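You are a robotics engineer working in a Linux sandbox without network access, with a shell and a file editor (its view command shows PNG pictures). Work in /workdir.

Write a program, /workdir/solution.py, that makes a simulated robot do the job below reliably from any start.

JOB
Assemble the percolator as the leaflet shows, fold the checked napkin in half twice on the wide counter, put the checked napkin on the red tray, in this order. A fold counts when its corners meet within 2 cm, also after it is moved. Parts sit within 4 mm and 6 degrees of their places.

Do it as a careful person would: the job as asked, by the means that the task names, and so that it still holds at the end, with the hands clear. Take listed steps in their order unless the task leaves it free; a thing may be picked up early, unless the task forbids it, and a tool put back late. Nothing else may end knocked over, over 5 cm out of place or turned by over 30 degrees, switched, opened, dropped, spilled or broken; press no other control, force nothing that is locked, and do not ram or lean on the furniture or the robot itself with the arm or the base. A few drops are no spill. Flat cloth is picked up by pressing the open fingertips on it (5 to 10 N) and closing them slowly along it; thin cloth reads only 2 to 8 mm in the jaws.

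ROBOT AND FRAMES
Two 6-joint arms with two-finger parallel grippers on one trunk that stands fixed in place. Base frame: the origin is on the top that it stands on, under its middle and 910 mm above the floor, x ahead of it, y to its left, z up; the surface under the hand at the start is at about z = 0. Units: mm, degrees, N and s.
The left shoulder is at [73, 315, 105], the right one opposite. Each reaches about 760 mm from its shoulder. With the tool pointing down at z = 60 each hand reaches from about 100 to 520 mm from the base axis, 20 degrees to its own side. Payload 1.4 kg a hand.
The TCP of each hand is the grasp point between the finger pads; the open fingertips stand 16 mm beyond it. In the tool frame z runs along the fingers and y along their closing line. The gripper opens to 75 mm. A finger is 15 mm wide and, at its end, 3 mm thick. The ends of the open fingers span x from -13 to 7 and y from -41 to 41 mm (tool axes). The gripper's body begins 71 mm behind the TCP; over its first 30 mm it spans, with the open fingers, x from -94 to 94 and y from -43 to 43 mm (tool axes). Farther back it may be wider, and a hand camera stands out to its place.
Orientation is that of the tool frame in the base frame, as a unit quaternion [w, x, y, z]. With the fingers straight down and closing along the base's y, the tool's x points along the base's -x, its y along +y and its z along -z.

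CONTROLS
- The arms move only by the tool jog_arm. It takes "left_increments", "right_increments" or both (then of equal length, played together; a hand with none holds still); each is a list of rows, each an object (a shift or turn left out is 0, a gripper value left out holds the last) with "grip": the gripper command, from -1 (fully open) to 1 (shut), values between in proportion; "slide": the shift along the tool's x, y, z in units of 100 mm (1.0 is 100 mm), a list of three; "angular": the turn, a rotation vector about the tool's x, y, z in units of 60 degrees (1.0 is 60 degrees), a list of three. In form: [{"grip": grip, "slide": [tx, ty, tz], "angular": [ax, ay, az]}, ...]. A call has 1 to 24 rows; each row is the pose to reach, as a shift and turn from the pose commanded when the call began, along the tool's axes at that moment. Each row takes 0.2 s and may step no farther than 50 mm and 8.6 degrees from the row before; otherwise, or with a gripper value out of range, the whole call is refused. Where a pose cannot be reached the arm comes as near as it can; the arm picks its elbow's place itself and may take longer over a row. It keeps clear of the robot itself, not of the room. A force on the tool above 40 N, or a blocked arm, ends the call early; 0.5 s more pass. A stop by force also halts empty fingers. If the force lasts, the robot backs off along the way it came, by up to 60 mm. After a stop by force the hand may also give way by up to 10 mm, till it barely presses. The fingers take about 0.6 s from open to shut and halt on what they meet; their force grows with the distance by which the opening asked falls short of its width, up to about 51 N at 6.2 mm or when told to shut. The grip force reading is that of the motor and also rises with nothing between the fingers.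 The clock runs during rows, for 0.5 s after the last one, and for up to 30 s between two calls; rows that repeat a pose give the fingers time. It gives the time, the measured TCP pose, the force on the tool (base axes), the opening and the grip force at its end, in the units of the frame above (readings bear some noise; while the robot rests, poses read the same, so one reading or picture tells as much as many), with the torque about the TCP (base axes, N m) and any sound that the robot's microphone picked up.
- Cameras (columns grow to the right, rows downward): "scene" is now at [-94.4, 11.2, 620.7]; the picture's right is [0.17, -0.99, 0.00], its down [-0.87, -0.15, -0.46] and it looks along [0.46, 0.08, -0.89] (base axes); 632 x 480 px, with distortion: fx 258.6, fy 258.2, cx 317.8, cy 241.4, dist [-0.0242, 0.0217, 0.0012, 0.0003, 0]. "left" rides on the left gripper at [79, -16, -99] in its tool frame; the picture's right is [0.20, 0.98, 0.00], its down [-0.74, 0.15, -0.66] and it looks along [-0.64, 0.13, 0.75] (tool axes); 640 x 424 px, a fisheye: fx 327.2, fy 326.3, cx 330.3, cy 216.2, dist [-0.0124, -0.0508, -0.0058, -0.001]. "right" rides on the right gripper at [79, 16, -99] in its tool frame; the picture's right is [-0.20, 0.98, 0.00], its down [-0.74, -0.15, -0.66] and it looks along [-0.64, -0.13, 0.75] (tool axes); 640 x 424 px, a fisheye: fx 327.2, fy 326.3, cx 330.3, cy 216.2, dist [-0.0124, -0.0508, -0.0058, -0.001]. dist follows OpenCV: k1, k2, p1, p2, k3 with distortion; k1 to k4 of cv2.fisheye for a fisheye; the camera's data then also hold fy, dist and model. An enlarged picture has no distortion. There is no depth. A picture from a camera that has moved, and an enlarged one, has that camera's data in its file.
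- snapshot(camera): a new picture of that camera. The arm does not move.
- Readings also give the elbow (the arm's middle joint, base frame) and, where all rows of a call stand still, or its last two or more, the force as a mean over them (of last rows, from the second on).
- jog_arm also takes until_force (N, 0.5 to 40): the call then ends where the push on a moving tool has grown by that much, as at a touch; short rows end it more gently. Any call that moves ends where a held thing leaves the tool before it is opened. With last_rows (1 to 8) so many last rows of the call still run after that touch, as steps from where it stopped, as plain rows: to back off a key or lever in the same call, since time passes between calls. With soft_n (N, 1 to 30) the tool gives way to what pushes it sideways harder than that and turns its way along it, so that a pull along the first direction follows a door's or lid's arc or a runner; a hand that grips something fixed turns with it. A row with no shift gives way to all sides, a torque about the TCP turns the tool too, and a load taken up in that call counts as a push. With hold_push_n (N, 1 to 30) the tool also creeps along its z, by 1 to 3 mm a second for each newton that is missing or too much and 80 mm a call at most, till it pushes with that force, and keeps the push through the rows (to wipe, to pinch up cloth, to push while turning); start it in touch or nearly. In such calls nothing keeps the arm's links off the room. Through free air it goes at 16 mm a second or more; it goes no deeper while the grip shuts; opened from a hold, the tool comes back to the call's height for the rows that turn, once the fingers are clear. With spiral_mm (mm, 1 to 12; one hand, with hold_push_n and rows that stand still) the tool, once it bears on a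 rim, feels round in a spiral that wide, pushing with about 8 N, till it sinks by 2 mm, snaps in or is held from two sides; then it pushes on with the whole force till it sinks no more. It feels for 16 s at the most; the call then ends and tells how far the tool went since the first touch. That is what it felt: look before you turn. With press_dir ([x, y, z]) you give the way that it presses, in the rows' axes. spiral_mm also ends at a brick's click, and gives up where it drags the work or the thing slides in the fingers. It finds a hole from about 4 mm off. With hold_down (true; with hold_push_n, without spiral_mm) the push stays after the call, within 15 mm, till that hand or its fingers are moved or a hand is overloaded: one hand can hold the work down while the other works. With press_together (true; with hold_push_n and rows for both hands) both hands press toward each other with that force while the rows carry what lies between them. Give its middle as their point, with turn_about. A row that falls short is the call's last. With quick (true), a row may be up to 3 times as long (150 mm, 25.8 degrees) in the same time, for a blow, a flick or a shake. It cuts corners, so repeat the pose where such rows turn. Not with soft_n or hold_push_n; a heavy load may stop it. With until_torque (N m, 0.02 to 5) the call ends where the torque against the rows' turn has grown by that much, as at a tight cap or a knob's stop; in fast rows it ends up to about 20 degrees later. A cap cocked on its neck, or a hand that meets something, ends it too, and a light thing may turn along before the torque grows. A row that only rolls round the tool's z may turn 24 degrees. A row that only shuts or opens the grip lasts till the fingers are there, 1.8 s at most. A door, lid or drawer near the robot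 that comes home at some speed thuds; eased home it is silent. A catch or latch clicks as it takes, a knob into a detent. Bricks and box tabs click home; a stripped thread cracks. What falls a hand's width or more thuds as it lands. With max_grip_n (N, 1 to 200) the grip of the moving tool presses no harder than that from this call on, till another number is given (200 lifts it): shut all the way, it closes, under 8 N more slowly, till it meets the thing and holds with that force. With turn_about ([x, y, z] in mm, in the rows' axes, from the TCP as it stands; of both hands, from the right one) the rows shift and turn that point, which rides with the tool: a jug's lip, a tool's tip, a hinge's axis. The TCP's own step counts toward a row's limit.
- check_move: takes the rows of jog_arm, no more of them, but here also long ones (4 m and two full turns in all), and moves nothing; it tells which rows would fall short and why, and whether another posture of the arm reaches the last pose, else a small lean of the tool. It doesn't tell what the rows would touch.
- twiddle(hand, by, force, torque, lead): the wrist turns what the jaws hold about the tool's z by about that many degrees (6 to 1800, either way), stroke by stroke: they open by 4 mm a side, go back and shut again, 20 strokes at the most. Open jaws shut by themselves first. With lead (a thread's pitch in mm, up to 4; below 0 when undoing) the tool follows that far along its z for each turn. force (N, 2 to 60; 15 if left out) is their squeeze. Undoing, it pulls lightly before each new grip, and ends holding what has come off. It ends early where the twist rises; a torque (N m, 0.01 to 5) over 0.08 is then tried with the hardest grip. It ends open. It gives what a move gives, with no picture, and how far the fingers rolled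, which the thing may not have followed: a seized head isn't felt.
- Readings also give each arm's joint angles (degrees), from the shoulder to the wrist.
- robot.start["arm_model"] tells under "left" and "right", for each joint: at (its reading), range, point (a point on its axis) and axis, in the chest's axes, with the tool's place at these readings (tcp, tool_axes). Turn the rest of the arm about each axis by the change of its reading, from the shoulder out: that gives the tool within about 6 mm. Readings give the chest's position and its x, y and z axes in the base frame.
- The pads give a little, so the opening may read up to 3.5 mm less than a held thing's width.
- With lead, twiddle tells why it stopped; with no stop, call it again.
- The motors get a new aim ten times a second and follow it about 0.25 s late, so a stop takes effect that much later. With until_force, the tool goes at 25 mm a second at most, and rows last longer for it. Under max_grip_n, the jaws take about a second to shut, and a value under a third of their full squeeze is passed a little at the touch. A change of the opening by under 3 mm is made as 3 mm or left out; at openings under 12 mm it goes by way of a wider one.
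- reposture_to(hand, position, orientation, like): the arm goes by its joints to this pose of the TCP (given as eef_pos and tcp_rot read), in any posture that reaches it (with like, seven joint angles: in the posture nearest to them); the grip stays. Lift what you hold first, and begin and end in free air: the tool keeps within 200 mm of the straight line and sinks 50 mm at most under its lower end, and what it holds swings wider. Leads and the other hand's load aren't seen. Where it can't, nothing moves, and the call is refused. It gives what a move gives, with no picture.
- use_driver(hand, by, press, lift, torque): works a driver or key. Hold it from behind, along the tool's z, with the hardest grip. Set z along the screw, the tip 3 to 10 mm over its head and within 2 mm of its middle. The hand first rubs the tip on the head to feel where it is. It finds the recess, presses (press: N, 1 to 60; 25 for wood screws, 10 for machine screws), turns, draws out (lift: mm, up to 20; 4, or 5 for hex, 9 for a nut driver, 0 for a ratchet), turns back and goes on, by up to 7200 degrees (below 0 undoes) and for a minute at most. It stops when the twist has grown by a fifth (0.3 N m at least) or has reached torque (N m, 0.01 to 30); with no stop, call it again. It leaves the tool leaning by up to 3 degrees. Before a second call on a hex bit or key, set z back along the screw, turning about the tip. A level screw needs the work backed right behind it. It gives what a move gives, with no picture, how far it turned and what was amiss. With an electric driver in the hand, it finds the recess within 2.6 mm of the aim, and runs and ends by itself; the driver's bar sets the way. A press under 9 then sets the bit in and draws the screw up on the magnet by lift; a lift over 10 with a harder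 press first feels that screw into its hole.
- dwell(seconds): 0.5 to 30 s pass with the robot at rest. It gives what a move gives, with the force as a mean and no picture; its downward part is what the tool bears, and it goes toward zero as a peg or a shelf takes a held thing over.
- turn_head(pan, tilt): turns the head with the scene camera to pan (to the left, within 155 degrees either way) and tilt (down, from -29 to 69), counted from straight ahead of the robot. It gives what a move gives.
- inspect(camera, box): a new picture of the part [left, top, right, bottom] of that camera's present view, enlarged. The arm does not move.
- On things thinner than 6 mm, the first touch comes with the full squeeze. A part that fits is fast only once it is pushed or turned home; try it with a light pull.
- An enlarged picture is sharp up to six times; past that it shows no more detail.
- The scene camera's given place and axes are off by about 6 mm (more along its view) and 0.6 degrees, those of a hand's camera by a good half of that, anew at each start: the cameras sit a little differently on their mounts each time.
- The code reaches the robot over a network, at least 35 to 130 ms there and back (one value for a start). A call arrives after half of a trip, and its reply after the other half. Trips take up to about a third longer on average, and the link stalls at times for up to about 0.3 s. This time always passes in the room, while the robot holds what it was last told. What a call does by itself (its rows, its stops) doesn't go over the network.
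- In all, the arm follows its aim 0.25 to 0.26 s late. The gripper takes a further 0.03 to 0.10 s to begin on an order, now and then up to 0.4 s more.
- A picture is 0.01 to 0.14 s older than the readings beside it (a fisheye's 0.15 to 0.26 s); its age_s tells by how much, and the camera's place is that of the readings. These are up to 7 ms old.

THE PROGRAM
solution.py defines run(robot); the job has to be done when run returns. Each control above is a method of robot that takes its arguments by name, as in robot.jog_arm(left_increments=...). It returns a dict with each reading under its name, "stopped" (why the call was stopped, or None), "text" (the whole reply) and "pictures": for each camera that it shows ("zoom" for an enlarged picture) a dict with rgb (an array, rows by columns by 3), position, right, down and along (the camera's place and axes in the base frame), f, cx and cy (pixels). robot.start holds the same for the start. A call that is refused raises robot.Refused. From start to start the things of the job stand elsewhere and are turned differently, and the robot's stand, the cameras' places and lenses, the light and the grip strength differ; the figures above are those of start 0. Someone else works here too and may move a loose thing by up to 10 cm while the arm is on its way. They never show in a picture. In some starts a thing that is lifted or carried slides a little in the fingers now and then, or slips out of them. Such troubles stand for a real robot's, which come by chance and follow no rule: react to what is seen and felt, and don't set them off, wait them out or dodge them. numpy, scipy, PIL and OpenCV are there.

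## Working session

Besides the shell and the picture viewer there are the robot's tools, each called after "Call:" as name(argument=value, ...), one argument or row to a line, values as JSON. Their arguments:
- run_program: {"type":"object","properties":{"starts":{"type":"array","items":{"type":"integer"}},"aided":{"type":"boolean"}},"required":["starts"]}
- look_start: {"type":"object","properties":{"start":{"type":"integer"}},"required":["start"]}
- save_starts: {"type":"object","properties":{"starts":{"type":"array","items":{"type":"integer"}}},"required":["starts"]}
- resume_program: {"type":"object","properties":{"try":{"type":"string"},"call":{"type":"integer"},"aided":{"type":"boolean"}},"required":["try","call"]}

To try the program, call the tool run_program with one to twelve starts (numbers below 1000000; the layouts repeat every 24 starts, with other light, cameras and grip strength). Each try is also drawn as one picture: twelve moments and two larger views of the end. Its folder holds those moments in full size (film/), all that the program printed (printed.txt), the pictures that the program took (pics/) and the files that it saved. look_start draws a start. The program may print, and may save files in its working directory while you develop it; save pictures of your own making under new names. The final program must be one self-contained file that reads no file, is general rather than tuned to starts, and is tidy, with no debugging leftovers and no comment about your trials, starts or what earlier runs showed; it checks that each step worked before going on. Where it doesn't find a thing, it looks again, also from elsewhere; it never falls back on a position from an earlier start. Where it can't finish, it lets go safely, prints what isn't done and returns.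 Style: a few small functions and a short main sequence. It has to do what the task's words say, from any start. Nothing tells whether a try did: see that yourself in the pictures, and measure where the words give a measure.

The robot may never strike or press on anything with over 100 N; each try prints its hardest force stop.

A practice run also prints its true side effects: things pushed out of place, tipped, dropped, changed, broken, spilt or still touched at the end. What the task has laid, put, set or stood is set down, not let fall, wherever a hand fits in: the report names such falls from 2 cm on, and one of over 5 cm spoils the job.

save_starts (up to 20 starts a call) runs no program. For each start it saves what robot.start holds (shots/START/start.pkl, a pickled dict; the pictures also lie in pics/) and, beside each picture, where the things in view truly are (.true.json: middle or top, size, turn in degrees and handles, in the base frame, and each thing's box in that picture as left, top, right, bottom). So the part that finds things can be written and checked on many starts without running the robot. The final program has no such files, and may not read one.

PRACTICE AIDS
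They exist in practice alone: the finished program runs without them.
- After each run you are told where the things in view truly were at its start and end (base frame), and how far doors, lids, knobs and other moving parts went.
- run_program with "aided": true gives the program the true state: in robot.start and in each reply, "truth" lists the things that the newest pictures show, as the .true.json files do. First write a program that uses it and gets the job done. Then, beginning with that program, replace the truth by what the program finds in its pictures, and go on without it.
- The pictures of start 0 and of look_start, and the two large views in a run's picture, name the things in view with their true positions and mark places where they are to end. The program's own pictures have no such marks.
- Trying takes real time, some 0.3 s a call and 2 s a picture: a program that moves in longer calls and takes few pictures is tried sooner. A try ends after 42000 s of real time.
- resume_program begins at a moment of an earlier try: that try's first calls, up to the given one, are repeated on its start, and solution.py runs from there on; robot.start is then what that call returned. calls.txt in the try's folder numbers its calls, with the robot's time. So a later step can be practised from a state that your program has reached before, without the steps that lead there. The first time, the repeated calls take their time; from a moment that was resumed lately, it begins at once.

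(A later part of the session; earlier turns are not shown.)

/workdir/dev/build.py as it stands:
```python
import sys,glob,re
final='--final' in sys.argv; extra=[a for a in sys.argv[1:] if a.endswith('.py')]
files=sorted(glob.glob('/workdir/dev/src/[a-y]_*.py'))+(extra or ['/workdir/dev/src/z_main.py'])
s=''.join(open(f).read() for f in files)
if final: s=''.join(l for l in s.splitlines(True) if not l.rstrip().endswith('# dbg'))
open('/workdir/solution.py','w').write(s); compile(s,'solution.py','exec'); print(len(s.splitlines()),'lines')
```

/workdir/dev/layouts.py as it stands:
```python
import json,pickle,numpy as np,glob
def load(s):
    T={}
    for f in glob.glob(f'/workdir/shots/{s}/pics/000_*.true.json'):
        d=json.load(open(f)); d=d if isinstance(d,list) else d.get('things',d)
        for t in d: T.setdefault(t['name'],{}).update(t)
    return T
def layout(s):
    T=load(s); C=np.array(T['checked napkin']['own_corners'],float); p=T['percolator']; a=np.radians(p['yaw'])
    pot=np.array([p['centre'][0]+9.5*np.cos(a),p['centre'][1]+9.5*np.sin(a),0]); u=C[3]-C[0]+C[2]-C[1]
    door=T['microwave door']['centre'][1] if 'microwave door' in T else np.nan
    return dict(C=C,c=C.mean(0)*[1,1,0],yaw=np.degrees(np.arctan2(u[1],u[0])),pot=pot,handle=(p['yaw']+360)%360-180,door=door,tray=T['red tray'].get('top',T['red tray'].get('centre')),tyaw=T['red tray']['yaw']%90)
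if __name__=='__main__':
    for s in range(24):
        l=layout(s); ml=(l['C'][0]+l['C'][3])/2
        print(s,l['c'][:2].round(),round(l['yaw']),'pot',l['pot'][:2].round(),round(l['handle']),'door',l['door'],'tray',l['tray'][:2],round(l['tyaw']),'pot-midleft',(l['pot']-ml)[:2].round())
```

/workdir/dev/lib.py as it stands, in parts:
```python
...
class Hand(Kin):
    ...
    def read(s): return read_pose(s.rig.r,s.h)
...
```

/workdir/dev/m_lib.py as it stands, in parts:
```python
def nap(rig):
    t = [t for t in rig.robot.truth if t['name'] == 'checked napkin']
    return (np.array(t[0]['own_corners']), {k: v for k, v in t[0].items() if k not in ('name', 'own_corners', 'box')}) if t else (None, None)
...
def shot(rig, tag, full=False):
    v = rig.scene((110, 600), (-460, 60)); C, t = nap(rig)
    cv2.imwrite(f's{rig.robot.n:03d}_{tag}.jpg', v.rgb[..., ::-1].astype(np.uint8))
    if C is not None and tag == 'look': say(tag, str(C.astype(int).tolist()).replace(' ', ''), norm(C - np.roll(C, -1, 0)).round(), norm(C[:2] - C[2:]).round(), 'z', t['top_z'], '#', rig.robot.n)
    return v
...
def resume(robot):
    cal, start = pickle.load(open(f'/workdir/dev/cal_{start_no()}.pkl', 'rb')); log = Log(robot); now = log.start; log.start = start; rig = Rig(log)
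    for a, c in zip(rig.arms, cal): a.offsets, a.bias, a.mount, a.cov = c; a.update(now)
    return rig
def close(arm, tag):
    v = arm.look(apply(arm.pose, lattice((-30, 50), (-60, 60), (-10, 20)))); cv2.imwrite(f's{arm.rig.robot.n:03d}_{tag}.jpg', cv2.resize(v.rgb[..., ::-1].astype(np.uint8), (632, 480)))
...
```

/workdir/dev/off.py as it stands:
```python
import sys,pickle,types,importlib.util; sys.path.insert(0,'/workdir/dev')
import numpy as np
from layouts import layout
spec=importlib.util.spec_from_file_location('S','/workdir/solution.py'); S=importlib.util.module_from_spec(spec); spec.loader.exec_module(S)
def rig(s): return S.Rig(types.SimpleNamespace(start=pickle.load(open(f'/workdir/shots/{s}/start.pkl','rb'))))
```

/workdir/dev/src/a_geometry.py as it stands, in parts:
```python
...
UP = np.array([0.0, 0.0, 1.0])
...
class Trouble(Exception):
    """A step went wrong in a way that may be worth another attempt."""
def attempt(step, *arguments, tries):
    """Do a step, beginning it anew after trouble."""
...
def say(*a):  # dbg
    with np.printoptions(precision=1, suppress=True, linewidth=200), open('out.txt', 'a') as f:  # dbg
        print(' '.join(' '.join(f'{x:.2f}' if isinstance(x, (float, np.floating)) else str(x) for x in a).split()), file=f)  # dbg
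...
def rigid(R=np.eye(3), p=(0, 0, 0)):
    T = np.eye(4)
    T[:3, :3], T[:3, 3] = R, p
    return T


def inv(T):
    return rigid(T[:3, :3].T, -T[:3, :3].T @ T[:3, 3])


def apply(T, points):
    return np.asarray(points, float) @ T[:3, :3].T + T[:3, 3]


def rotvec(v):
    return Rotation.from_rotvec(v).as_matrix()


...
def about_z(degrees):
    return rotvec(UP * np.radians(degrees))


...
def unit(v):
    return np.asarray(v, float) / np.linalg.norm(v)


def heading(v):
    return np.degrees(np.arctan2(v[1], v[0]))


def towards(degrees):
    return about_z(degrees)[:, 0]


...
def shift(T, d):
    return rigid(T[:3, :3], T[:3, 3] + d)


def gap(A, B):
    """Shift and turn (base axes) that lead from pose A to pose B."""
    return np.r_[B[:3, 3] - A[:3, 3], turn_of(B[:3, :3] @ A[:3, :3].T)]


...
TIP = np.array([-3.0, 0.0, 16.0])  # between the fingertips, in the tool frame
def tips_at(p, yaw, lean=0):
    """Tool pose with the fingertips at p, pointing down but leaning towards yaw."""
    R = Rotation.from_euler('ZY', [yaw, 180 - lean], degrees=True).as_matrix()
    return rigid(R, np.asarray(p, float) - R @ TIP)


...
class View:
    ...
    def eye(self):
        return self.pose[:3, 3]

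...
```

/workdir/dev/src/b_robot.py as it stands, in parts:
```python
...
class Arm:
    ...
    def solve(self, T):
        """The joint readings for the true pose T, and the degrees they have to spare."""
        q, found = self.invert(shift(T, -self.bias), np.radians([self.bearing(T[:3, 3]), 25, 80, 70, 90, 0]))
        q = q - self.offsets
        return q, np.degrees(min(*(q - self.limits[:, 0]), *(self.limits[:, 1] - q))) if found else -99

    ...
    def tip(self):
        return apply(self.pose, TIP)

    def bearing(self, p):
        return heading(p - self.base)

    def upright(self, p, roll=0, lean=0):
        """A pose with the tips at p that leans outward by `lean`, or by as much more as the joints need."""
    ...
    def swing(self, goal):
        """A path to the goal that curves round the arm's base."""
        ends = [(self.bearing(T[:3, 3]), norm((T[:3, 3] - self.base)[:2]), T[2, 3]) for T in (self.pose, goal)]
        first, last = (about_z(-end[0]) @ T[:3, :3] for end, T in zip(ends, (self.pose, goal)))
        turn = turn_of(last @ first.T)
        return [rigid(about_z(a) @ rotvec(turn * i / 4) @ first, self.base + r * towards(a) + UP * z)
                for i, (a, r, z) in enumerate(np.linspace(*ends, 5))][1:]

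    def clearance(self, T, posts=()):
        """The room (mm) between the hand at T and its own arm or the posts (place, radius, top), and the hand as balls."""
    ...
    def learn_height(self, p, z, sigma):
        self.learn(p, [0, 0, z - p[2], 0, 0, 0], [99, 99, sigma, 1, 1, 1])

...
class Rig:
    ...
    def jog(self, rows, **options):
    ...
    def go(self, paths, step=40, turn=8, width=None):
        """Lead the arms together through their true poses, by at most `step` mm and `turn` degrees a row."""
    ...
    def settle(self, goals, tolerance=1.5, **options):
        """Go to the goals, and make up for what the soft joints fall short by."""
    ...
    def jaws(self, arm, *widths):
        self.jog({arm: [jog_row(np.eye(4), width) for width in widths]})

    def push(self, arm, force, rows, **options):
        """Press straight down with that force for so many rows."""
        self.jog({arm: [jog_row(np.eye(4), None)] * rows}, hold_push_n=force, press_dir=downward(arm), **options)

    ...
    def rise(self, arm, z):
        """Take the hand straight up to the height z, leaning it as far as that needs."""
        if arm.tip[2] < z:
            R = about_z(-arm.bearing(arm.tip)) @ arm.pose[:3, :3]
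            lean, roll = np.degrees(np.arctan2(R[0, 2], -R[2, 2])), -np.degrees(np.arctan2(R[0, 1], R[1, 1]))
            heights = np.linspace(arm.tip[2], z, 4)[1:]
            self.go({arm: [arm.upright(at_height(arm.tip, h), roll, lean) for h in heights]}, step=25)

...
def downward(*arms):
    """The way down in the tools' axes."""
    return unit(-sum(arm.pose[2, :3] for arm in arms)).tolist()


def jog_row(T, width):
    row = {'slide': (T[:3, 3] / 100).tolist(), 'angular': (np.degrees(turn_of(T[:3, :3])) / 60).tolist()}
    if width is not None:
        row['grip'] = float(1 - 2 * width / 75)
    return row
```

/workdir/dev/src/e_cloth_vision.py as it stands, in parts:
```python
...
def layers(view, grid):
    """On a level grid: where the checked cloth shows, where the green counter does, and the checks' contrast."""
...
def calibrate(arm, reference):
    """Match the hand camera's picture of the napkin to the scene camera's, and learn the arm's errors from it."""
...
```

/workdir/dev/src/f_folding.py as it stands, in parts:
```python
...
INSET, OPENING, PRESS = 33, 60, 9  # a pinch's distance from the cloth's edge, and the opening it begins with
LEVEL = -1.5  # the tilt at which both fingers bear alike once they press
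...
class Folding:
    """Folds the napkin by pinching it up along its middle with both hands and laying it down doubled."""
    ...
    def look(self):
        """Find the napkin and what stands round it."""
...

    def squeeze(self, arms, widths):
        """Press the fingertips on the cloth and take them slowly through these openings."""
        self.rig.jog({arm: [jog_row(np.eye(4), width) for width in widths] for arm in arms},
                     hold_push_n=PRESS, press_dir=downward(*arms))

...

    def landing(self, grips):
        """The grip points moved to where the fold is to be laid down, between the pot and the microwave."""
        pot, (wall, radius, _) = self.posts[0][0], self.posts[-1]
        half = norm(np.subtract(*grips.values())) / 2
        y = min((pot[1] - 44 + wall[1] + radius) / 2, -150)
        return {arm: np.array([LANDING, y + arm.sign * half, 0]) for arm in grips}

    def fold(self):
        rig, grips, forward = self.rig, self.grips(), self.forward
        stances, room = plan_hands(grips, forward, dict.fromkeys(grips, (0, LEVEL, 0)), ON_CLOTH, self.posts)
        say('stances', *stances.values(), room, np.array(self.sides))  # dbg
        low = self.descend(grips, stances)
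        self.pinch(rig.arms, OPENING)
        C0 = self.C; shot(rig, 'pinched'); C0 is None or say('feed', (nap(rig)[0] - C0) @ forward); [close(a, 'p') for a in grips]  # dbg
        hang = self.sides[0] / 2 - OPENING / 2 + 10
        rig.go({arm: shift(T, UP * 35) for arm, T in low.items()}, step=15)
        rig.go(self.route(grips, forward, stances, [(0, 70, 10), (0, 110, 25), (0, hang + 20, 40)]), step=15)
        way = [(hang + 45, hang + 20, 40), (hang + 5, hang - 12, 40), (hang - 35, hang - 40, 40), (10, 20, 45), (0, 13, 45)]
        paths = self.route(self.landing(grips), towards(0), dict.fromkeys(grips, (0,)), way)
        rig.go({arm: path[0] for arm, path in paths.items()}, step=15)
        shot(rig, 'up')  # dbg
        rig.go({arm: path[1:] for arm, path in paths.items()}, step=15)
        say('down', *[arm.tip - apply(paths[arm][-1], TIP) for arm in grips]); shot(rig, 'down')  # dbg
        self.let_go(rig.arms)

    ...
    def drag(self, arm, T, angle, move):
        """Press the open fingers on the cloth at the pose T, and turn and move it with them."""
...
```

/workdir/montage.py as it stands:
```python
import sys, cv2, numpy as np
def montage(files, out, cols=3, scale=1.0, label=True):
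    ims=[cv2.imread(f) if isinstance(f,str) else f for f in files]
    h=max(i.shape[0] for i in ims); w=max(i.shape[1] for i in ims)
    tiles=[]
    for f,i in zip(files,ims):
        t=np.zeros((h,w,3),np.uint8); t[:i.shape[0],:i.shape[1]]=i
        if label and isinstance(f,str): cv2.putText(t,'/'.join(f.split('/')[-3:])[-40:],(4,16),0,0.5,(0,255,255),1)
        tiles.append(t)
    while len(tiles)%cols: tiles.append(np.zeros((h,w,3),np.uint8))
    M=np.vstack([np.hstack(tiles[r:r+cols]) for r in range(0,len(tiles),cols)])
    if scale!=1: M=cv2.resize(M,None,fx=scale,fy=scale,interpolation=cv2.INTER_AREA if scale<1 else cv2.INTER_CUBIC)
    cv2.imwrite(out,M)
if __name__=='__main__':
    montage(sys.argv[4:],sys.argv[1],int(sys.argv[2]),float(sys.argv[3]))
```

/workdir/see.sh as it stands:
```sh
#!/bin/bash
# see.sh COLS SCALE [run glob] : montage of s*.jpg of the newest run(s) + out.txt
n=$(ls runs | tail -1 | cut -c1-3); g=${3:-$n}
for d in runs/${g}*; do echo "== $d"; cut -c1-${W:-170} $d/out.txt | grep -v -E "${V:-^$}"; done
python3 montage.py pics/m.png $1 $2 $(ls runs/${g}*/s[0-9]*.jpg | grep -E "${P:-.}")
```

View /workdir/pics/m.png

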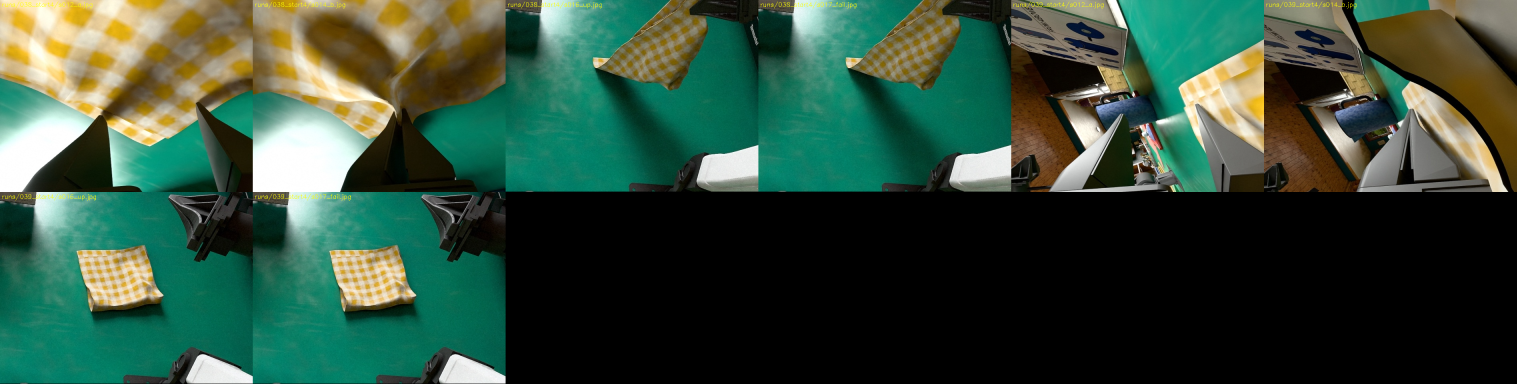

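```bash
cd /workdir; cat > dev/m_c2.py <<'E'
def pose_of(arm, p, u, tilt, lean=0):
    """closing along u, tilted towards u"""
    best = []
    for flip in (90, -90):
        R = rotvec(np.cross(u, UP) * np.radians(tilt)) @ rotvec(u * np.radians(lean)) @ tips_at(p, heading(u) + flip)[:3, :3]
        T = rigid(R, p - R @ TIP); best.append((arm.solve(T)[1], flip, T))
    return max(best, key=lambda b: b[:2])[2]
def run(robot):
    rig = resume(robot); F = Folding(rig); R = rig.right
    try:
        F.look()
        for mode, W, gapp, tilt, force in [(1, 58, 6, -6, 7), (0, 75, 26, 0, 7), (1, 48, 6, -9, 7), (1, 66, 6, -3, 7), (0, 75, 32, 0, 10), (1, 58, 6, -12, 10)]:
            u = unit(F.corners[3] - F.corners[1]); tip = F.corners[3]; v = np.cross(UP, u)
            if mode == 0:
                d = F.rim - tip; near = d[np.abs(d @ u + gapp) < 3] @ v
                g = tip - u * gapp + v * (near.max() + near.min()) / 2; T = pose_of(R, g, v, 0); say('half', np.ptp(near) / 2)
            else:
                g = tip + u * (gapp - W / 2); T = pose_of(R, g, u, -tilt * -1 * -1 if False else tilt * 1.0)
            rig.go({R: R.swing(R.upright(g + UP * 200))}, width=W); rig.go({R: shift(T, UP * 45)}); rig.settle({R: shift(T, UP * 16)}, 1.2)
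            rig.push(R, force, 7); ends = apply(R.pose, [(-3, W / 2, 16), (-3, -W / 2, 16)]); ends = ends[np.argsort(ends @ u)]
            say(mode, W, tilt, 'pressed', R.tip - g, 'in/out z', ends[:, 2]); close(R, 'a')
            rig.jog({R: [jog_row(np.eye(4), w) for w in (W, *range(W - 4, 12, -4), 0, 0, 0)]}, hold_push_n=force, press_dir=downward(R))
            close(R, 'b'); T = R.pose; rig.go({R: shift(T, UP * 60 - u * 10)}, step=15); close(R, 'c'); C = nap(rig)[0]
            say('  width', R.width, 'along', (C - R.tip) @ u, 'z', C[:, 2] - R.tip[2], R.tip[2])
            rig.go({R: shift(T, UP * 10 + u * 12)}, step=15)
            rig.jaws(R, 20, 30, 40, 50, 60); rig.go({R: shift(R.pose, UP * 60)}, step=15); close(R, 'd'); rig.rise(R, 180); F.look()
    except (Trouble, StopIteration) as e: say('FAILED', e); shot(rig, 'fail')
E
python3 dev/build.py dev/m_lib.py dev/m_c2.py; cd dev; python3 -c "
from off import *
r=rig(4); u=S.towards(45)
for t in (-6,0,6):
  T=S.pose_of(r.right,np.array([400,-130,0.]),u,t); e=S.apply(T,[(-3,29,16),(-3,-29,16)]); print(t,r.right.solve(T)[1],e@u,e[:,2])
print(np.degrees(r.right.limits))"
```

```text
1146 lines
-6 20.761061057572952 [219.75996589 162.07769595] [-3.03132543  3.03132543]
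0 29.243854518804877 [219.91883092 161.91883092] [0. 0.]
6 37.58979365828879 [219.75996589 162.07769595] [ 3.03132543 -3.03132543]
[[-148.  173.]
 [ -88.  118.]
 [   2.  175.]
 [ -88.   88.]
 [   2.  178.]
 [-118.  118.]]
```

Call:
resume_program(
  try="032_start4",
  call=84,
  aided=true,
)

```text
start 4: the program ran to its end; ended at 319 s after 111 calls; force stops 0; side effects: none; picture: runs/040_start4/film.png
truly, at the start (base frame, mm): percolator middle [410.0, 139.0, 58.0], turned -155.0 degrees; pump stem middle [406.0, 322.0, 56.0], turned -88.0 degrees; coil spring middle [348.0, 385.0, 12.0], turned -88.0 degrees; coffee strainer middle [408.0, 449.0, 22.0], turned -88.0 degrees; spreader disc middle [276.0, 445.0, 10.0], turned -88.0 degrees; percolator lid middle [288.0, 321.0, 24.0], turned -88.0 degrees; checked napkin middle [375.0, -202.0, 0.0], its own corners [[186.0, -38.0, 1.0], [214.0, -380.0, 1.0], [555.0, -359.0, 1.0], [527.0, -17.0, 1.0]], 100% lying open; wide counter top [400.0, 20.0, 0.0], turned -90.0 degrees; red tray top [344.0, 381.0, 4.0], turned -88.0 degrees; red tray middle [344.0, 381.0, 6.0], turned -88.0 degrees; microwave door middle [481.0, -543.0, 144.0], turned to 0.0 degrees (shut 0.0, open 100.0); orange t-shirt middle [195.0, 744.0, 2.0], its own corners (two of the hem, then the upper outer ends) [[362.0, 975.0, 2.0], [29.0, 975.0, 2.0], [-57.0, 629.0, 3.0], [447.0, 629.0, 3.0]], the middle of its top edge [195.0, 541.0, 2.0], 100% lying open; microwave time dial middle [236.0, -518.0, 149.0], turned to 0.0 degrees (shut 0.0, open 330.0); microwave stop button middle [258.0, -527.0, 47.0], slid to -0.0 (shut 0.0, open 2.0); microwave start button middle [214.0, -527.0, 47.0], slid to -0.0 (shut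 0.0, open 2.0); microwave turntable middle [472.0, -713.0, 49.0], turned to 0.0 degrees (shut 0.0, open 90.0)
truly, at the end (base frame, mm): percolator middle [410.0, 139.0, 58.0], turned -155.0 degrees; pump stem middle [406.0, 322.0, 56.0], turned -88.0 degrees; coil spring middle [348.0, 385.0, 12.0], turned -88.0 degrees; coffee strainer middle [408.0, 449.0, 22.0], turned -88.0 degrees; spreader disc middle [276.0, 445.0, 10.0], turned -88.0 degrees; percolator lid middle [288.0, 321.0, 24.0], turned -88.0 degrees; checked napkin middle [418.0, -147.0, 6.0], its own corners [[494.0, -61.0, 1.0], [474.0, -88.0, 13.0], [472.0, -59.0, 16.0], [486.0, -64.0, 1.0]], 26% lying open; wide counter top [400.0, 20.0, 0.0], turned -90.0 degrees; red tray top [344.0, 381.0, 4.0], turned -88.0 degrees; microwave time dial middle [236.0, -518.0, 149.0], turned to 0.0 degrees (shut 0.0, open 330.0); microwave door middle [481.0, -543.0, 144.0], turned to 0.0 degrees (shut 0.0, open 100.0); red tray middle [344.0, 381.0, 6.0], turned -88.0 degrees; microwave stop button middle [258.0, -527.0, 47.0], slid to -0.0 (shut 0.0, open 2.0); microwave start button middle [214.0, -527.0, 47.0], slid to -0.0 (shut 0.0, open 2.0); glass dish middle [425.0, -728.0, 296.0], turned 180.0 degrees
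truly, parts that move: microwave door turns from 0 (shut) to 100 (open) degrees: 0 at the start, 0 to 0 on the way, 0 at the end; microwave time dial turns from 0 (shut) to 330 (open) degrees: 0 at the start, 0 to 0 on the way, 0 at the end; microwave stop button slides from 0 (shut) to 2 (open) mm: -0 at the start, -0 to -0 on the way, -0 at the end; microwave start button slides from 0 (shut) to 2 (open) mm: -0 at the start, -0 to -0 on the way, -0 at the end; microwave turntable turns from 0 (shut) to 90 (open) degrees: 0 at the start, 0 to 0 on the way, 0 at the end
```

```bash
cd /workdir; V='obst' P='_[abcd].jpg' ./see.sh 8 0.31
```

```text
== runs/040_start4
look [[419,-110,1],[399,-125,3],[394,-113,3],[414,-123,1]] [25. 13. 22. 14.] [25. 15.] z 29.00 # 3
NOTE None ['right hand out of reach, approached as far as the arm can: row 8 (row 8: joint 4 at its end (1 is at the shoulder); short by 15.0 mm and 8.0 degrees)']
1 58 -6 pressed [0.6 0.1 7.5] in/out z [10.2 4.8]
width 1.60 along [-9.1 -4.5 7.8 14.1] z [ -5. -6. -0. -38.] 39.02
NOTE None ['right hand out of reach, approached as far as the arm can: row 3 (row 3: joint 4 at its end (1 is at the shoulder); short by 16.0 mm and 0.0 degrees)']
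look [[429,-106,1],[409,-112,7],[407,-98,9],[418,-108,1]] [22. 14. 17. 11.] [25. 12.] z 31.00 # 21
half 39.96
0 75 0 pressed [-1.6 -1.6 5.9] in/out z [6.1 5.7]
width 3.00 along [22.6 -1.2 6.6 26.8] z [ 4.8 7.8 21.8 -39.2] 40.23
NOTE None ['right hand out of reach, approached as far as the arm can: row 4 (row 4: joint 4 at its end (1 is at the shoulder); short by 7.0 mm and 0.0 degrees)']
look [[435,-91,11],[423,-114,23],[416,-95,29],[445,-102,1]] [29. 21. 41. 18.] [26. 33.] z 34.00 # 39
NOTE None ['right hand out of reach, approached as far as the arm can: row 7 (row 7: joint 4 at its end (1 is at the shoulder); short by 8.0 mm and 8.0 degrees)']
1 48 -9 pressed [0.7 1. 8.1] in/out z [11.6 4.6]
NOTE None ['right hand out of reach, approached as far as the arm can: row 5 (row 5: joint 4 at its end (1 is at the shoulder); short by 10.0 mm and 0.0 degrees)']
width 1.60 along [-5.7 -6.3 -3.5 19.4] z [ 9.1 9.1 21.1 -31.9] 32.90
NOTE None ['right hand out of reach, approached as far as the arm can: row 2 (row 2: joint 4 at its end (1 is at the shoulder); short by 9.0 mm and 0.0 degrees)']
look [[454,-77,7],[440,-91,19],[431,-81,23],[451,-95,1]] [23. 14. 33. 19.] [28. 21.] z 31.00 # 57
1 66 -3 pressed [-0.4 -1.8 5.9] in/out z [7.3 4.5]
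width 2.20 along [ 1. -4.5 -3.8 36.5] z [ -6.3 5.7 37.7 -37.3] 38.33
NOTE None ['right hand out of reach, approached as far as the arm can: row 3 (row 3: joint 4 at its end (1 is at the shoulder); short by 9.0 mm and 0.0 degrees)']
look [[466,-71,4],[455,-83,3],[453,-63,20],[463,-69,1]] [16. 26. 22. 5.] [22. 16.] z 26.00 # 75
half 55.01
NOTE None ['right hand out of reach, approached as far as the arm can: row 4 (row 4: joint 4 at its end (1 is at the shoulder); short by 10.0 mm and 4.0 degrees)']
NOTE None ['right hand out of reach, approached as far as the arm can: row 1 (row 1: joint 4 at its end (1 is at the shoulder); short by 4.0 mm and 1.0 degrees)']
0 75 0 pressed [ 1.3 0.1 10.9] in/out z [10.2 11.5]
width 7.80 along [21.3 -2.3 11.4 35.9] z [-19.2 -5.2 4.8 -32.2] 33.19
NOTE None ['right hand out of reach, approached as far as the arm can: row 1 (row 1: joint 4 at its end (1 is at the shoulder); short by 6.0 mm and 0.0 degrees)']
look [[494,-61,1],[474,-88,13],[472,-59,16],[486,-64,1]] [36. 29. 21. 9.] [27. 29.] z 35.00 # 93
NOTE None ['right hand out of reach, approached as far as the arm can: row 3 (row 3: joint 4 at its end (1 is at the shoulder); short by 3.0 mm and 4.0 degrees)']
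NOTE None ['right hand out of reach, approached as far as the arm can: row 2 (row 2: joint 4 at its end (1 is at the shoulder); short by 10.0 mm and 8.0 degrees)']
NOTE None ['right hand out of reach, approached as far as the arm can: row 1 (row 1: joint 4 at its end (1 is at the shoulder); short by 4.0 mm and 4.0 degrees)']
NOTE None ['right hand out of reach, approached as far as the arm can: row 1 (row 1: joint 4 at its end (1 is at the shoulder); short by 4.0 mm and 4.0 degrees)']
1 58 -12 pressed [-12. -8.5 112.5] in/out z [110. 115.]
width 0.00 along [32.3 -1.3 20.3 25. ] z [-111.1 -99.1 -96.1 -111.1] 112.05
look [[494,-61,1],[474,-88,13],[472,-59,16],[486,-64,1]] [36. 29. 21. 9.] [27. 29.] z 35.00 # 111
```

View /workdir/pics/m.png

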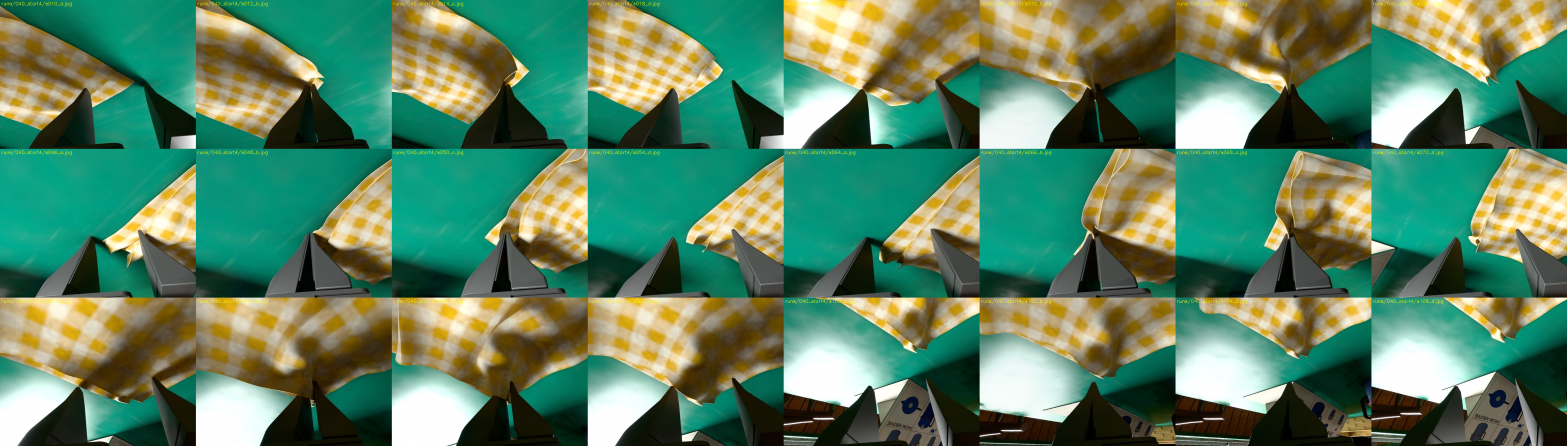

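```bash
cd /workdir
python3 - <<'E'
s=open('dev/m_c2.py').read()
s=s[:s.index('def run')]+'''def run(robot):
    rig = resume(robot); F = Folding(rig); R = rig.right
    try:
        F.look()
        for mode, W, s, force in [(1, 56, 30, 10), (1, 48, 25, 10), (0, 56, 50, 10), (1, 56, 30, 8)]:
            u = unit(F.corners[3] - F.corners[1]); tip = F.corners[3]; v = np.cross(UP, u); H = 240 - s - W * mode + 10
            g = tip - u * (s + mode * W / 2)
            P = (lambda p, t: pose_of(R, p, u, t)) if mode else (lambda p, t: tips_at(p, heading(u), t))
            Q = lambda p, t=0: next(T for a in range(0, 90, 2) for T in [P(p, t + a)] if R.solve(T)[1] > 2)
            if mode: P = (lambda R0: lambda p, t: (lambda M: rigid(M, p - M @ TIP))(rotvec(np.cross(u, UP) * np.radians(t)) @ R0))(pose_of(R, g, u, 0)[:3, :3])
            rig.go({R: R.swing(R.upright(g + UP * 200))}, width=W); rig.go({R: Q(g + UP * 45)}); rig.settle({R: Q(g + UP * 18, -1.5 * mode)}, 1.2)
            rig.push(R, force, 7); ends = apply(R.pose, [(-3, W / 2, 16), (-3, -W / 2, 16)]); ends = ends[np.argsort(ends @ u)]
            say(mode, W, 'pressed', R.tip - g, 'in/out z', ends[:, 2]); R.learn_height(R.tip, 2.5, .5)
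            rig.jog({R: [jog_row(np.eye(4), w) for w in (W, *range(W - 4, 12, -4), 0, 0, 0)]}, hold_push_n=force, press_dir=downward(R))
            close(R, 'b'); say('  width', R.width)
            rig.go({R: [Q(g + UP * 50), Q(g - u * 30 + UP * 110, 20), Q(g - u * 70 + UP * 180, 40), Q(g - u * 80 + UP * (H + 45), 50)]}, step=15); shot(rig, 'c'); C = nap(rig)[0]; say('  z', C[:, 2] - R.tip[2])
            o = np.array([360, -170, 0.])
            rig.go({R: [Q(o - u * (H * .75 + 40) + UP * (H + 30), 50), Q(o - u * (H * .75) + UP * (H - 10), 45), Q(o - u * (H * .75 - 55) + UP * (H - 55), 40), Q(o - u * 30 + UP * 60, 15), Q(o + UP * 14)]}, step=15)
            close(R, 'c')
            rig.jaws(R, 20, 30, 40, 50, 60, 70); rig.go({R: Q(o + UP * 70)}, step=15); rig.rise(R, 180); F.look()
    except (Trouble, StopIteration) as e: say('FAILED', e); shot(rig, 'fail')
'''
open('dev/m_c2.py','w').write(s)
E
python3 dev/build.py dev/m_lib.py dev/m_c2.py; cd dev; python3 -c "
from off import *
r=rig(4); u=S.towards(45); R=r.right; o=np.array([360,-170,0.]); g=np.array([380,-150,0.]); H=165; UP=S.UP
for mode in (1,0):
  R0=S.pose_of(R,g,u,0)[:3,:3]
  P=(lambda p,t:(lambda M:S.rigid(M,p-M@S.TIP))(S.rotvec(np.cross(u,UP)*np.radians(t))@R0)) if mode else (lambda p,t:S.tips_at(p,45,t))
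  print([next((t+a for a in range(0,90,2) if R.solve(P(p,t+a))[1]>2),None) for p,t in [(g+UP*18,-1.5),(g+UP*50,0),(g-u*30+UP*110,20),(g-u*70+UP*180,40),(g-u*80+UP*(H+45),50),(o-u*(H*.75+40)+UP*(H+30),50),(o-u*H*.75+UP*(H-10),45),(o-u*(H*.75-55)+UP*(H-55),40),(o-u*30+UP*60,15)]])
"
```

```text
1147 lines
[-1.5, 0, 20, 40, 50, 50, 45, 40, 15]
[-1.5, 0, 20, 40, 50, 50, 45, 40, 15]
```

Call:
resume_program(
  try="032_start4",
  call=84,
  aided=true,
)

```text
start 4: the program ran to its end; ended at 157 s after 11 calls; force stops 0; side effects: gingham napkin is still touched; picture: runs/041_start4/film.png
truly, at the start (base frame, mm): percolator middle [410.0, 139.0, 58.0], turned -155.0 degrees; pump stem middle [406.0, 322.0, 56.0], turned -88.0 degrees; coil spring middle [348.0, 385.0, 12.0], turned -88.0 degrees; coffee strainer middle [408.0, 449.0, 22.0], turned -88.0 degrees; spreader disc middle [276.0, 445.0, 10.0], turned -88.0 degrees; percolator lid middle [288.0, 321.0, 24.0], turned -88.0 degrees; checked napkin middle [375.0, -202.0, 0.0], its own corners [[186.0, -38.0, 1.0], [214.0, -380.0, 1.0], [555.0, -359.0, 1.0], [527.0, -17.0, 1.0]], 100% lying open; wide counter top [400.0, 20.0, 0.0], turned -90.0 degrees; red tray top [344.0, 381.0, 4.0], turned -88.0 degrees; red tray middle [344.0, 381.0, 6.0], turned -88.0 degrees; microwave door middle [481.0, -543.0, 144.0], turned to 0.0 degrees (shut 0.0, open 100.0); orange t-shirt middle [195.0, 744.0, 2.0], its own corners (two of the hem, then the upper outer ends) [[362.0, 975.0, 2.0], [29.0, 975.0, 2.0], [-57.0, 629.0, 3.0], [447.0, 629.0, 3.0]], the middle of its top edge [195.0, 541.0, 2.0], 100% lying open; microwave time dial middle [236.0, -518.0, 149.0], turned to 0.0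 degrees (shut 0.0, open 330.0); microwave stop button middle [258.0, -527.0, 47.0], slid to -0.0 (shut 0.0, open 2.0); microwave start button middle [214.0, -527.0, 47.0], slid to -0.0 (shut 0.0, open 2.0); microwave turntable middle [472.0, -713.0, 49.0], turned to 0.0 degrees (shut 0.0, open 90.0)
truly, at the end (base frame, mm): percolator middle [410.0, 139.0, 58.0], turned -155.0 degrees; pump stem middle [406.0, 322.0, 56.0], turned -88.0 degrees; coil spring middle [348.0, 385.0, 12.0], turned -88.0 degrees; coffee strainer middle [408.0, 449.0, 22.0], turned -88.0 degrees; spreader disc middle [276.0, 445.0, 10.0], turned -88.0 degrees; percolator lid middle [288.0, 321.0, 24.0], turned -88.0 degrees; checked napkin middle [348.0, -199.0, 6.0], its own corners [[415.0, -113.0, 1.0], [397.0, -127.0, 3.0], [403.0, -121.0, 3.0], [408.0, -130.0, 1.0]], 25% lying open; wide counter top [400.0, 20.0, 0.0], turned -90.0 degrees; red tray top [344.0, 381.0, 4.0], turned -88.0 degrees; red tray middle [344.0, 381.0, 6.0], turned -88.0 degrees; microwave stop button middle [258.0, -527.0, 47.0], slid to -0.0 (shut 0.0, open 2.0); microwave start button middle [214.0, -527.0, 47.0], slid to -0.0 (shut 0.0, open 2.0); microwave time dial middle [236.0, -518.0, 149.0], turned to 0.0 degrees (shut 0.0, open 330.0); microwave door middle [481.0, -543.0, 144.0], turned to 0.0 degrees (shut 0.0, open 100.0)
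truly, parts that move: microwave door turns from 0 (shut) to 100 (open) degrees: 0 at the start, 0 to 0 on the way, 0 at the end; microwave time dial turns from 0 (shut) to 330 (open) degrees: 0 at the start, 0 to 0 on the way, 0 at the end; microwave stop button slides from 0 (shut) to 2 (open) mm: -0 at the start, -0 to -0 on the way, -0 at the end; microwave start button slides from 0 (shut) to 2 (open) mm: -0 at the start, -0 to -0 on the way, -0 at the end; microwave turntable turns from 0 (shut) to 90 (open) degrees: 0 at the start, 0 to 0 on the way, 0 at the end
```

```bash
cd /workdir; V='obst|NOTE' ./see.sh 8 0.31
```

```text
== runs/041_start4
look [[419,-110,1],[399,-125,3],[394,-113,3],[414,-123,1]] [25. 13. 22. 14.] [25. 15.] z 29.00 # 3
1 56 pressed [-0.9 0.5 4.3] in/out z [4.6 4. ]
FAILED stopped in row 11 (right hand): the held thing left the tool; the commanded pose is now the measured one
```

```bash
cd /workdir; python3 - <<'E'
s=open('dev/src/f_folding.py').read()
a=s.index('    def squeeze'); b=s.index('    def landing')
s=s[:a]+'''    def squeeze(self, arms):
        """Press the fingertips on the cloth and shut them slowly along it."""
        widest = int(max(arm.width for arm in arms))
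        widths = [widest, widest, *range(widest - 4, 12, -4), 0, 0, 0]
        self.rig.jog({arm: [jog_row(np.eye(4), min(width, arm.width, 75)) for width in widths] for arm in arms},
                     hold_push_n=PRESS, press_dir=downward(*arms))

    def pinch(self, arms):
        for arm in arms:
            self.rig.push(arm, PRESS, 5, hold_down=True)
        attempt(self.squeeze, arms, tries=4)
        say('pinch', *[arm.width for arm in arms])  # dbg
        if min(arm.width for arm in arms) < 1:
            raise Trouble('the fingers caught no cloth')

'''+s[b:]
s=s.replace('self.pinch(rig.arms, OPENING)','self.pinch(rig.arms)')
open('dev/src/f_folding.py','w').write(s)
s=open('dev/m_c2.py').read()
s=s.replace("rig.jog({R: [jog_row(np.eye(4), w) for w in (W, *range(W - 4, 12, -4), 0, 0, 0)]}, hold_push_n=force, press_dir=downward(R))","PRESS = force; attempt(F.squeeze, [R], tries=4)").replace("def run(robot):\n","def run(robot):\n    global PRESS\n")
open('dev/m_c2.py','w').write(s)
E
python3 dev/build.py dev/m_lib.py dev/m_c2.py
```

```text
1150 lines
```

Call:
resume_program(
  try="032_start4",
  call=84,
  aided=true,
)

```text
start 4: the program ran to its end; ended at 161 s after 14 calls; force stops 0; side effects: gingham napkin is still touched; picture: runs/042_start4/film.png
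truly, at the start (base frame, mm): percolator middle [410.0, 139.0, 58.0], turned -155.0 degrees; pump stem middle [406.0, 322.0, 56.0], turned -88.0 degrees; coil spring middle [348.0, 385.0, 12.0], turned -88.0 degrees; coffee strainer middle [408.0, 449.0, 22.0], turned -88.0 degrees; spreader disc middle [276.0, 445.0, 10.0], turned -88.0 degrees; percolator lid middle [288.0, 321.0, 24.0], turned -88.0 degrees; checked napkin middle [375.0, -202.0, 0.0], its own corners [[186.0, -38.0, 1.0], [214.0, -380.0, 1.0], [555.0, -359.0, 1.0], [527.0, -17.0, 1.0]], 100% lying open; wide counter top [400.0, 20.0, 0.0], turned -90.0 degrees; red tray top [344.0, 381.0, 4.0], turned -88.0 degrees; red tray middle [344.0, 381.0, 6.0], turned -88.0 degrees; microwave door middle [481.0, -543.0, 144.0], turned to 0.0 degrees (shut 0.0, open 100.0); orange t-shirt middle [195.0, 744.0, 2.0], its own corners (two of the hem, then the upper outer ends) [[362.0, 975.0, 2.0], [29.0, 975.0, 2.0], [-57.0, 629.0, 3.0], [447.0, 629.0, 3.0]], the middle of its top edge [195.0, 541.0, 2.0], 100% lying open; microwave time dial middle [236.0, -518.0, 149.0], turned to 0.0 degrees (shut 0.0, open 330.0); microwave stop button middle [258.0, -527.0, 47.0], slid to -0.0 (shut 0.0, open 2.0); microwave start button middle [214.0, -527.0, 47.0], slid to -0.0 (shut 0.0, open 2.0); microwave turntable middle [472.0, -713.0, 49.0], turned to 0.0 degrees (shut 0.0, open 90.0)
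truly, at the end (base frame, mm): percolator middle [410.0, 139.0, 58.0], turned -155.0 degrees; pump stem middle [406.0, 322.0, 56.0], turned -88.0 degrees; coil spring middle [348.0, 385.0, 12.0], turned -88.0 degrees; coffee strainer middle [408.0, 449.0, 22.0], turned -88.0 degrees; spreader disc middle [276.0, 445.0, 10.0], turned -88.0 degrees; percolator lid middle [288.0, 321.0, 24.0], turned -88.0 degrees; checked napkin middle [357.0, -219.0, 63.0], its own corners [[416.0, -114.0, 1.0], [387.0, -213.0, 190.0], [387.0, -217.0, 192.0], [410.0, -130.0, 1.0]], 21% lying open; wide counter top [400.0, 20.0, 0.0], turned -90.0 degrees; red tray top [344.0, 381.0, 4.0], turned -88.0 degrees; microwave door middle [481.0, -543.0, 144.0], turned to 0.0 degrees (shut 0.0, open 100.0); microwave stop button middle [258.0, -527.0, 47.0], slid to -0.0 (shut 0.0, open 2.0); red tray middle [344.0, 381.0, 6.0], turned -88.0 degrees
truly, parts that move: microwave door turns from 0 (shut) to 100 (open) degrees: 0 at the start, 0 to 0 on the way, 0 at the end; microwave time dial turns from 0 (shut) to 330 (open) degrees: 0 at the start, 0 to 0 on the way, 0 at the end; microwave stop button slides from 0 (shut) to 2 (open) mm: -0 at the start, -0 to -0 on the way, -0 at the end; microwave start button slides from 0 (shut) to 2 (open) mm: -0 at the start, -0 to -0 on the way, -0 at the end; microwave turntable turns from 0 (shut) to 90 (open) degrees: 0 at the start, 0 to 0 on the way, 0 at the end
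```

```bash
cd /workdir; V='obst|NOTE' ./see.sh 8 0.31
```

```text
== runs/042_start4
look [[419,-110,1],[399,-125,3],[394,-113,3],[414,-123,1]] [25. 13. 22. 14.] [25. 15.] z 29.00 # 3
1 56 pressed [-1.4 0.5 4.4] in/out z [4.7 4.1]
width 1.80
z [-184.5 3.5 6.5 -184.5]
FAILED
```

View /workdir/pics/m.png

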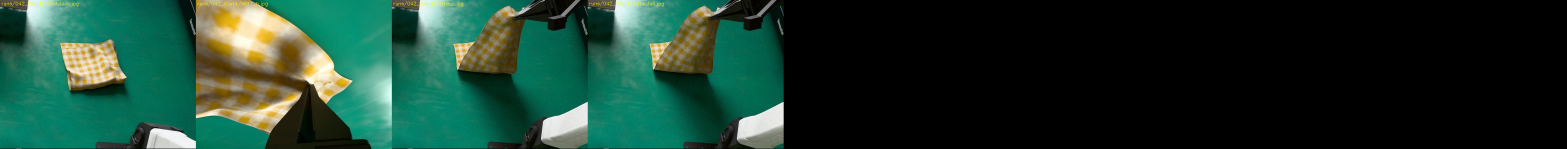

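```bash
cd /workdir
python3 - <<'E'
s=open('dev/m_c2.py').read()
s=s[:s.index('def pose_of')]+'''def spade(p, u, tilt, flip, width=0):
    R = rotvec(np.cross(u, UP) * np.radians(tilt)) @ tips_at(p, heading(u) + 90 * flip)[:3, :3]
    return rigid(R, p - R @ (TIP + [0, flip * (width / 2 + 3), 0]))
def run(robot):
    rig = resume(robot); F = Folding(rig); L, R = rig.arms
    try:
        F.look(); m = F.corners.mean(0); ang = -55 - heading(F.forward)
        M = about_z(R.bearing(m)) @ tips_at(m, 0, LEVEL)[:3, :3] @ about_z(ang / 2)
        F.drag(R, rigid(M, m - M @ TIP), ang, np.array([325, -250, 0]) - m); F.look()
        for tilt, depth, step in [(60, 45, 10), (60, 45, 45), (68, 55, 45), (50, 45, 45)]:
            C = F.corners; k = np.argmin([(C[i] + C[i - 1]) @ towards(-50) for i in range(4)]); e = (C[k] + C[k - 1]) / 2; u = np.cross(UP, unit(C[k - 1] - C[k])); u = u * np.sign(u @ towards(-50))
            d = F.rim - e; e = e + u * (d[np.abs(d @ np.cross(u, UP)) < 12] @ u).min()
            flip = max((1, -1), key=lambda f: L.clearance(spade(e, u, tilt, f, 75), F.posts)[0]); P = lambda s, z, t=tilt, w=75, o=e: spade(o + u * s + UP * z, u, t, flip, w)
            say('scoop', tilt, depth, e, heading(u), flip, L.clearance(P(0, 0), F.posts)[0]); C0 = F.C
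            rig.go({L: L.swing(P(20, 220, 45))}, width=75); rig.go({L: P(20, 110, 35)}); calibrate(L, F.seen); rig.go({L: P(-15, 40)}); rig.settle({L: P(-15, 10)})
            low = lambda: apply(L.pose, TIP + [0, flip * (L.width / 2 + 3), 0])
            rig.push(L, 2, 4); say(' touch', low() - e); L.learn_height(low(), 0, .3)
            rig.settle({L: P(-12, 1.5)}); rig.go({L: [P(depth, 1.5)] * 2}, step=step); close(L, 'a'); say(' in', (low() - e) @ u, low()[2], 'slid', (nap(rig)[0] - C0) @ u)
            A = L.read; drop = lambda w: inv(A) @ shift(A, gap(L.pose, P(depth, 1.5 + (75 - w) * .2, w=w))[:3])
            rig.jog({L: [jog_row(drop(max(w, 6)), w) for w in (65, 55, 45, 35, 25, 15, 0, 0, 0)]}); close(L, 'b'); say(' width', L.width, (nap(rig)[0] - L.tip) @ u)
            H = 150; o = np.array([270, -185, 0.])
            rig.go({L: [P(depth + 10, 50, w=0), P(H / 2, H * .7, w=0), P(H - 10, H + 35, w=0)]}, step=15); rig.go({L: P(H + 45, H + 35, w=0, o=o)}, step=15); shot(rig, 'c')
            rig.go({L: [P(H + 25, H - 12, w=0, o=o), P(H - 15, H - 45, w=0, o=o), P(50, 25, 50, w=0, o=o), P(30, 8, 45, w=0, o=o)]}, step=15)
            rig.go({L: P(30, 4, 45, w=50, o=o)}, width=50); rig.go({L: [P(-20, 5, 45, w=50, o=o), P(-40, 100, 45, w=50, o=o)]}, step=45); F.look()
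    except (Trouble, StopIteration) as e: say('FAILED', e); shot(rig, 'fail')
'''
open('dev/m_c2.py','w').write(s)
E
python3 dev/build.py dev/m_lib.py dev/m_c2.py; cd dev; python3 -c "
from off import *
r=rig(4); u=S.towards(-50); L=r.left; e=np.array([270,-185,0.]); UP=S.UP
for f in (1,-1):
  for t in (50,60,68):
    T=S.spade(e,u,t,f,75); c,b=L.clearance(T); print(f,t,S.apply(T,[(-3,40.5,16),(-3,-40.5,16)])[:,2].round(), round(c), (b[:,2]-b[:,3]).round(), [round(L.solve(S.spade(e+u*s+UP*z,u,tt,f,w))[1]) for s,z,tt,w in [(20,220,45,75),(20,110,35,75),(195,185,t,0),(175,138,t,0),(30,8,45,0)]])
"
```

```text
1146 lines
1 50 [ 0. 62.] 170 [ 17.  50.  43.  89.  80. 103.  83. 152. 136.] [18, 17, -99, -99, 17]
1 60 [ 0. 70.] 160 [ 13.  51.  30.  82.  64.  88.  68. 119. 118.] [18, 17, 11, 22, 17]
1 68 [ 0. 75.] 150 [  9.  49.  18.  73.  48.  73.  54.  90. 100.] [18, 17, 24, 23, 17]
-1 50 [62.  0.] -269 [ 50.  17.  89.  43.  80. 103.  83. 154. 135.] [-170, -171, -99, -99, -170]
-1 60 [70.  0.] -267 [ 51.  13.  82.  30.  64.  88.  68. 121. 117.] [-170, -171, -99, -162, -170]
-1 68 [75.  0.] -264 [ 49.   9.  73.  18.  48.  73.  54.  92. 100.] [-170, -171, -160, -160, -170]
```

```bash
cd /workdir; sed -i 's/P = lambda s, z, t=tilt, w=75, o=e: spade(o + u \* s + UP \* z, u, t, flip, w)/P = lambda s, z, t=tilt, w=75, o=e: spade(o + u * s + UP * z, u, 62 if z > 100 and w == 0 else t, flip, w)/' dev/m_c2.py; python3 dev/build.py dev/m_lib.py dev/m_c2.py
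```

```text
1146 lines
```

Call:
resume_program(
  try="032_start4",
  call=84,
  aided=true,
)

```text
start 4: the program ran to its end; ended at 287 s after 100 calls; force stops 0; side effects: none; picture: runs/043_start4/film.png
truly, at the start (base frame, mm): percolator middle [410.0, 139.0, 58.0], turned -155.0 degrees; pump stem middle [406.0, 322.0, 56.0], turned -88.0 degrees; coil spring middle [348.0, 385.0, 12.0], turned -88.0 degrees; coffee strainer middle [408.0, 449.0, 22.0], turned -88.0 degrees; spreader disc middle [276.0, 445.0, 10.0], turned -88.0 degrees; percolator lid middle [288.0, 321.0, 24.0], turned -88.0 degrees; checked napkin middle [375.0, -202.0, 0.0], its own corners [[186.0, -38.0, 1.0], [214.0, -380.0, 1.0], [555.0, -359.0, 1.0], [527.0, -17.0, 1.0]], 100% lying open; wide counter top [400.0, 20.0, 0.0], turned -90.0 degrees; red tray top [344.0, 381.0, 4.0], turned -88.0 degrees; red tray middle [344.0, 381.0, 6.0], turned -88.0 degrees; microwave door middle [481.0, -543.0, 144.0], turned to 0.0 degrees (shut 0.0, open 100.0); orange t-shirt middle [195.0, 744.0, 2.0], its own corners (two of the hem, then the upper outer ends) [[362.0, 975.0, 2.0], [29.0, 975.0, 2.0], [-57.0, 629.0, 3.0], [447.0, 629.0, 3.0]], the middle of its top edge [195.0, 541.0, 2.0], 100% lying open; microwave time dial middle [236.0, -518.0, 149.0], turned to 0.0 degrees (shut 0.0, open 330.0); microwave stop button middle [258.0, -527.0, 47.0], slid to -0.0 (shut 0.0, open 2.0); microwave start button middle [214.0, -527.0, 47.0], slid to -0.0 (shut 0.0, open 2.0); microwave turntable middle [472.0, -713.0, 49.0], turned to 0.0 degrees (shut 0.0, open 90.0)
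truly, at the end (base frame, mm): percolator middle [410.0, 139.0, 58.0], turned -155.0 degrees; pump stem middle [406.0, 322.0, 56.0], turned -88.0 degrees; coil spring middle [348.0, 385.0, 12.0], turned -88.0 degrees; coffee strainer middle [408.0, 449.0, 22.0], turned -88.0 degrees; spreader disc middle [276.0, 445.0, 10.0], turned -88.0 degrees; percolator lid middle [288.0, 321.0, 24.0], turned -88.0 degrees; checked napkin middle [305.0, -344.0, 15.0], its own corners [[408.0, -377.0, 1.0], [391.0, -372.0, 2.0], [406.0, -355.0, 1.0], [364.0, -374.0, 1.0]], 23% lying open; wide counter top [400.0, 20.0, 0.0], turned -90.0 degrees; red tray top [344.0, 381.0, 4.0], turned -88.0 degrees; microwave time dial middle [236.0, -518.0, 149.0], turned to 0.0 degrees (shut 0.0, open 330.0); microwave door middle [481.0, -543.0, 144.0], turned to 0.0 degrees (shut 0.0, open 100.0); red tray middle [344.0, 381.0, 6.0], turned -88.0 degrees; microwave stop button middle [258.0, -527.0, 47.0], slid to -0.0 (shut 0.0, open 2.0); microwave start button middle [214.0, -527.0, 47.0], slid to -0.0 (shut 0.0, open 2.0); glass dish middle [425.0, -728.0, 296.0], turned 180.0 degrees
truly, parts that move: microwave door turns from 0 (shut) to 100 (open) degrees: 0 at the start, 0 to 0 on the way, 0 at the end; microwave time dial turns from 0 (shut) to 330 (open) degrees: 0 at the start, 0 to 0 on the way, 0 at the end; microwave stop button slides from 0 (shut) to 2 (open) mm: -0 at the start, -0 to -0 on the way, -0 at the end; microwave start button slides from 0 (shut) to 2 (open) mm: -0 at the start, -0 to -0 on the way, -0 at the end; microwave turntable turns from 0 (shut) to 90 (open) degrees: 0 at the start, 0 to 0 on the way, 0 at the end
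```

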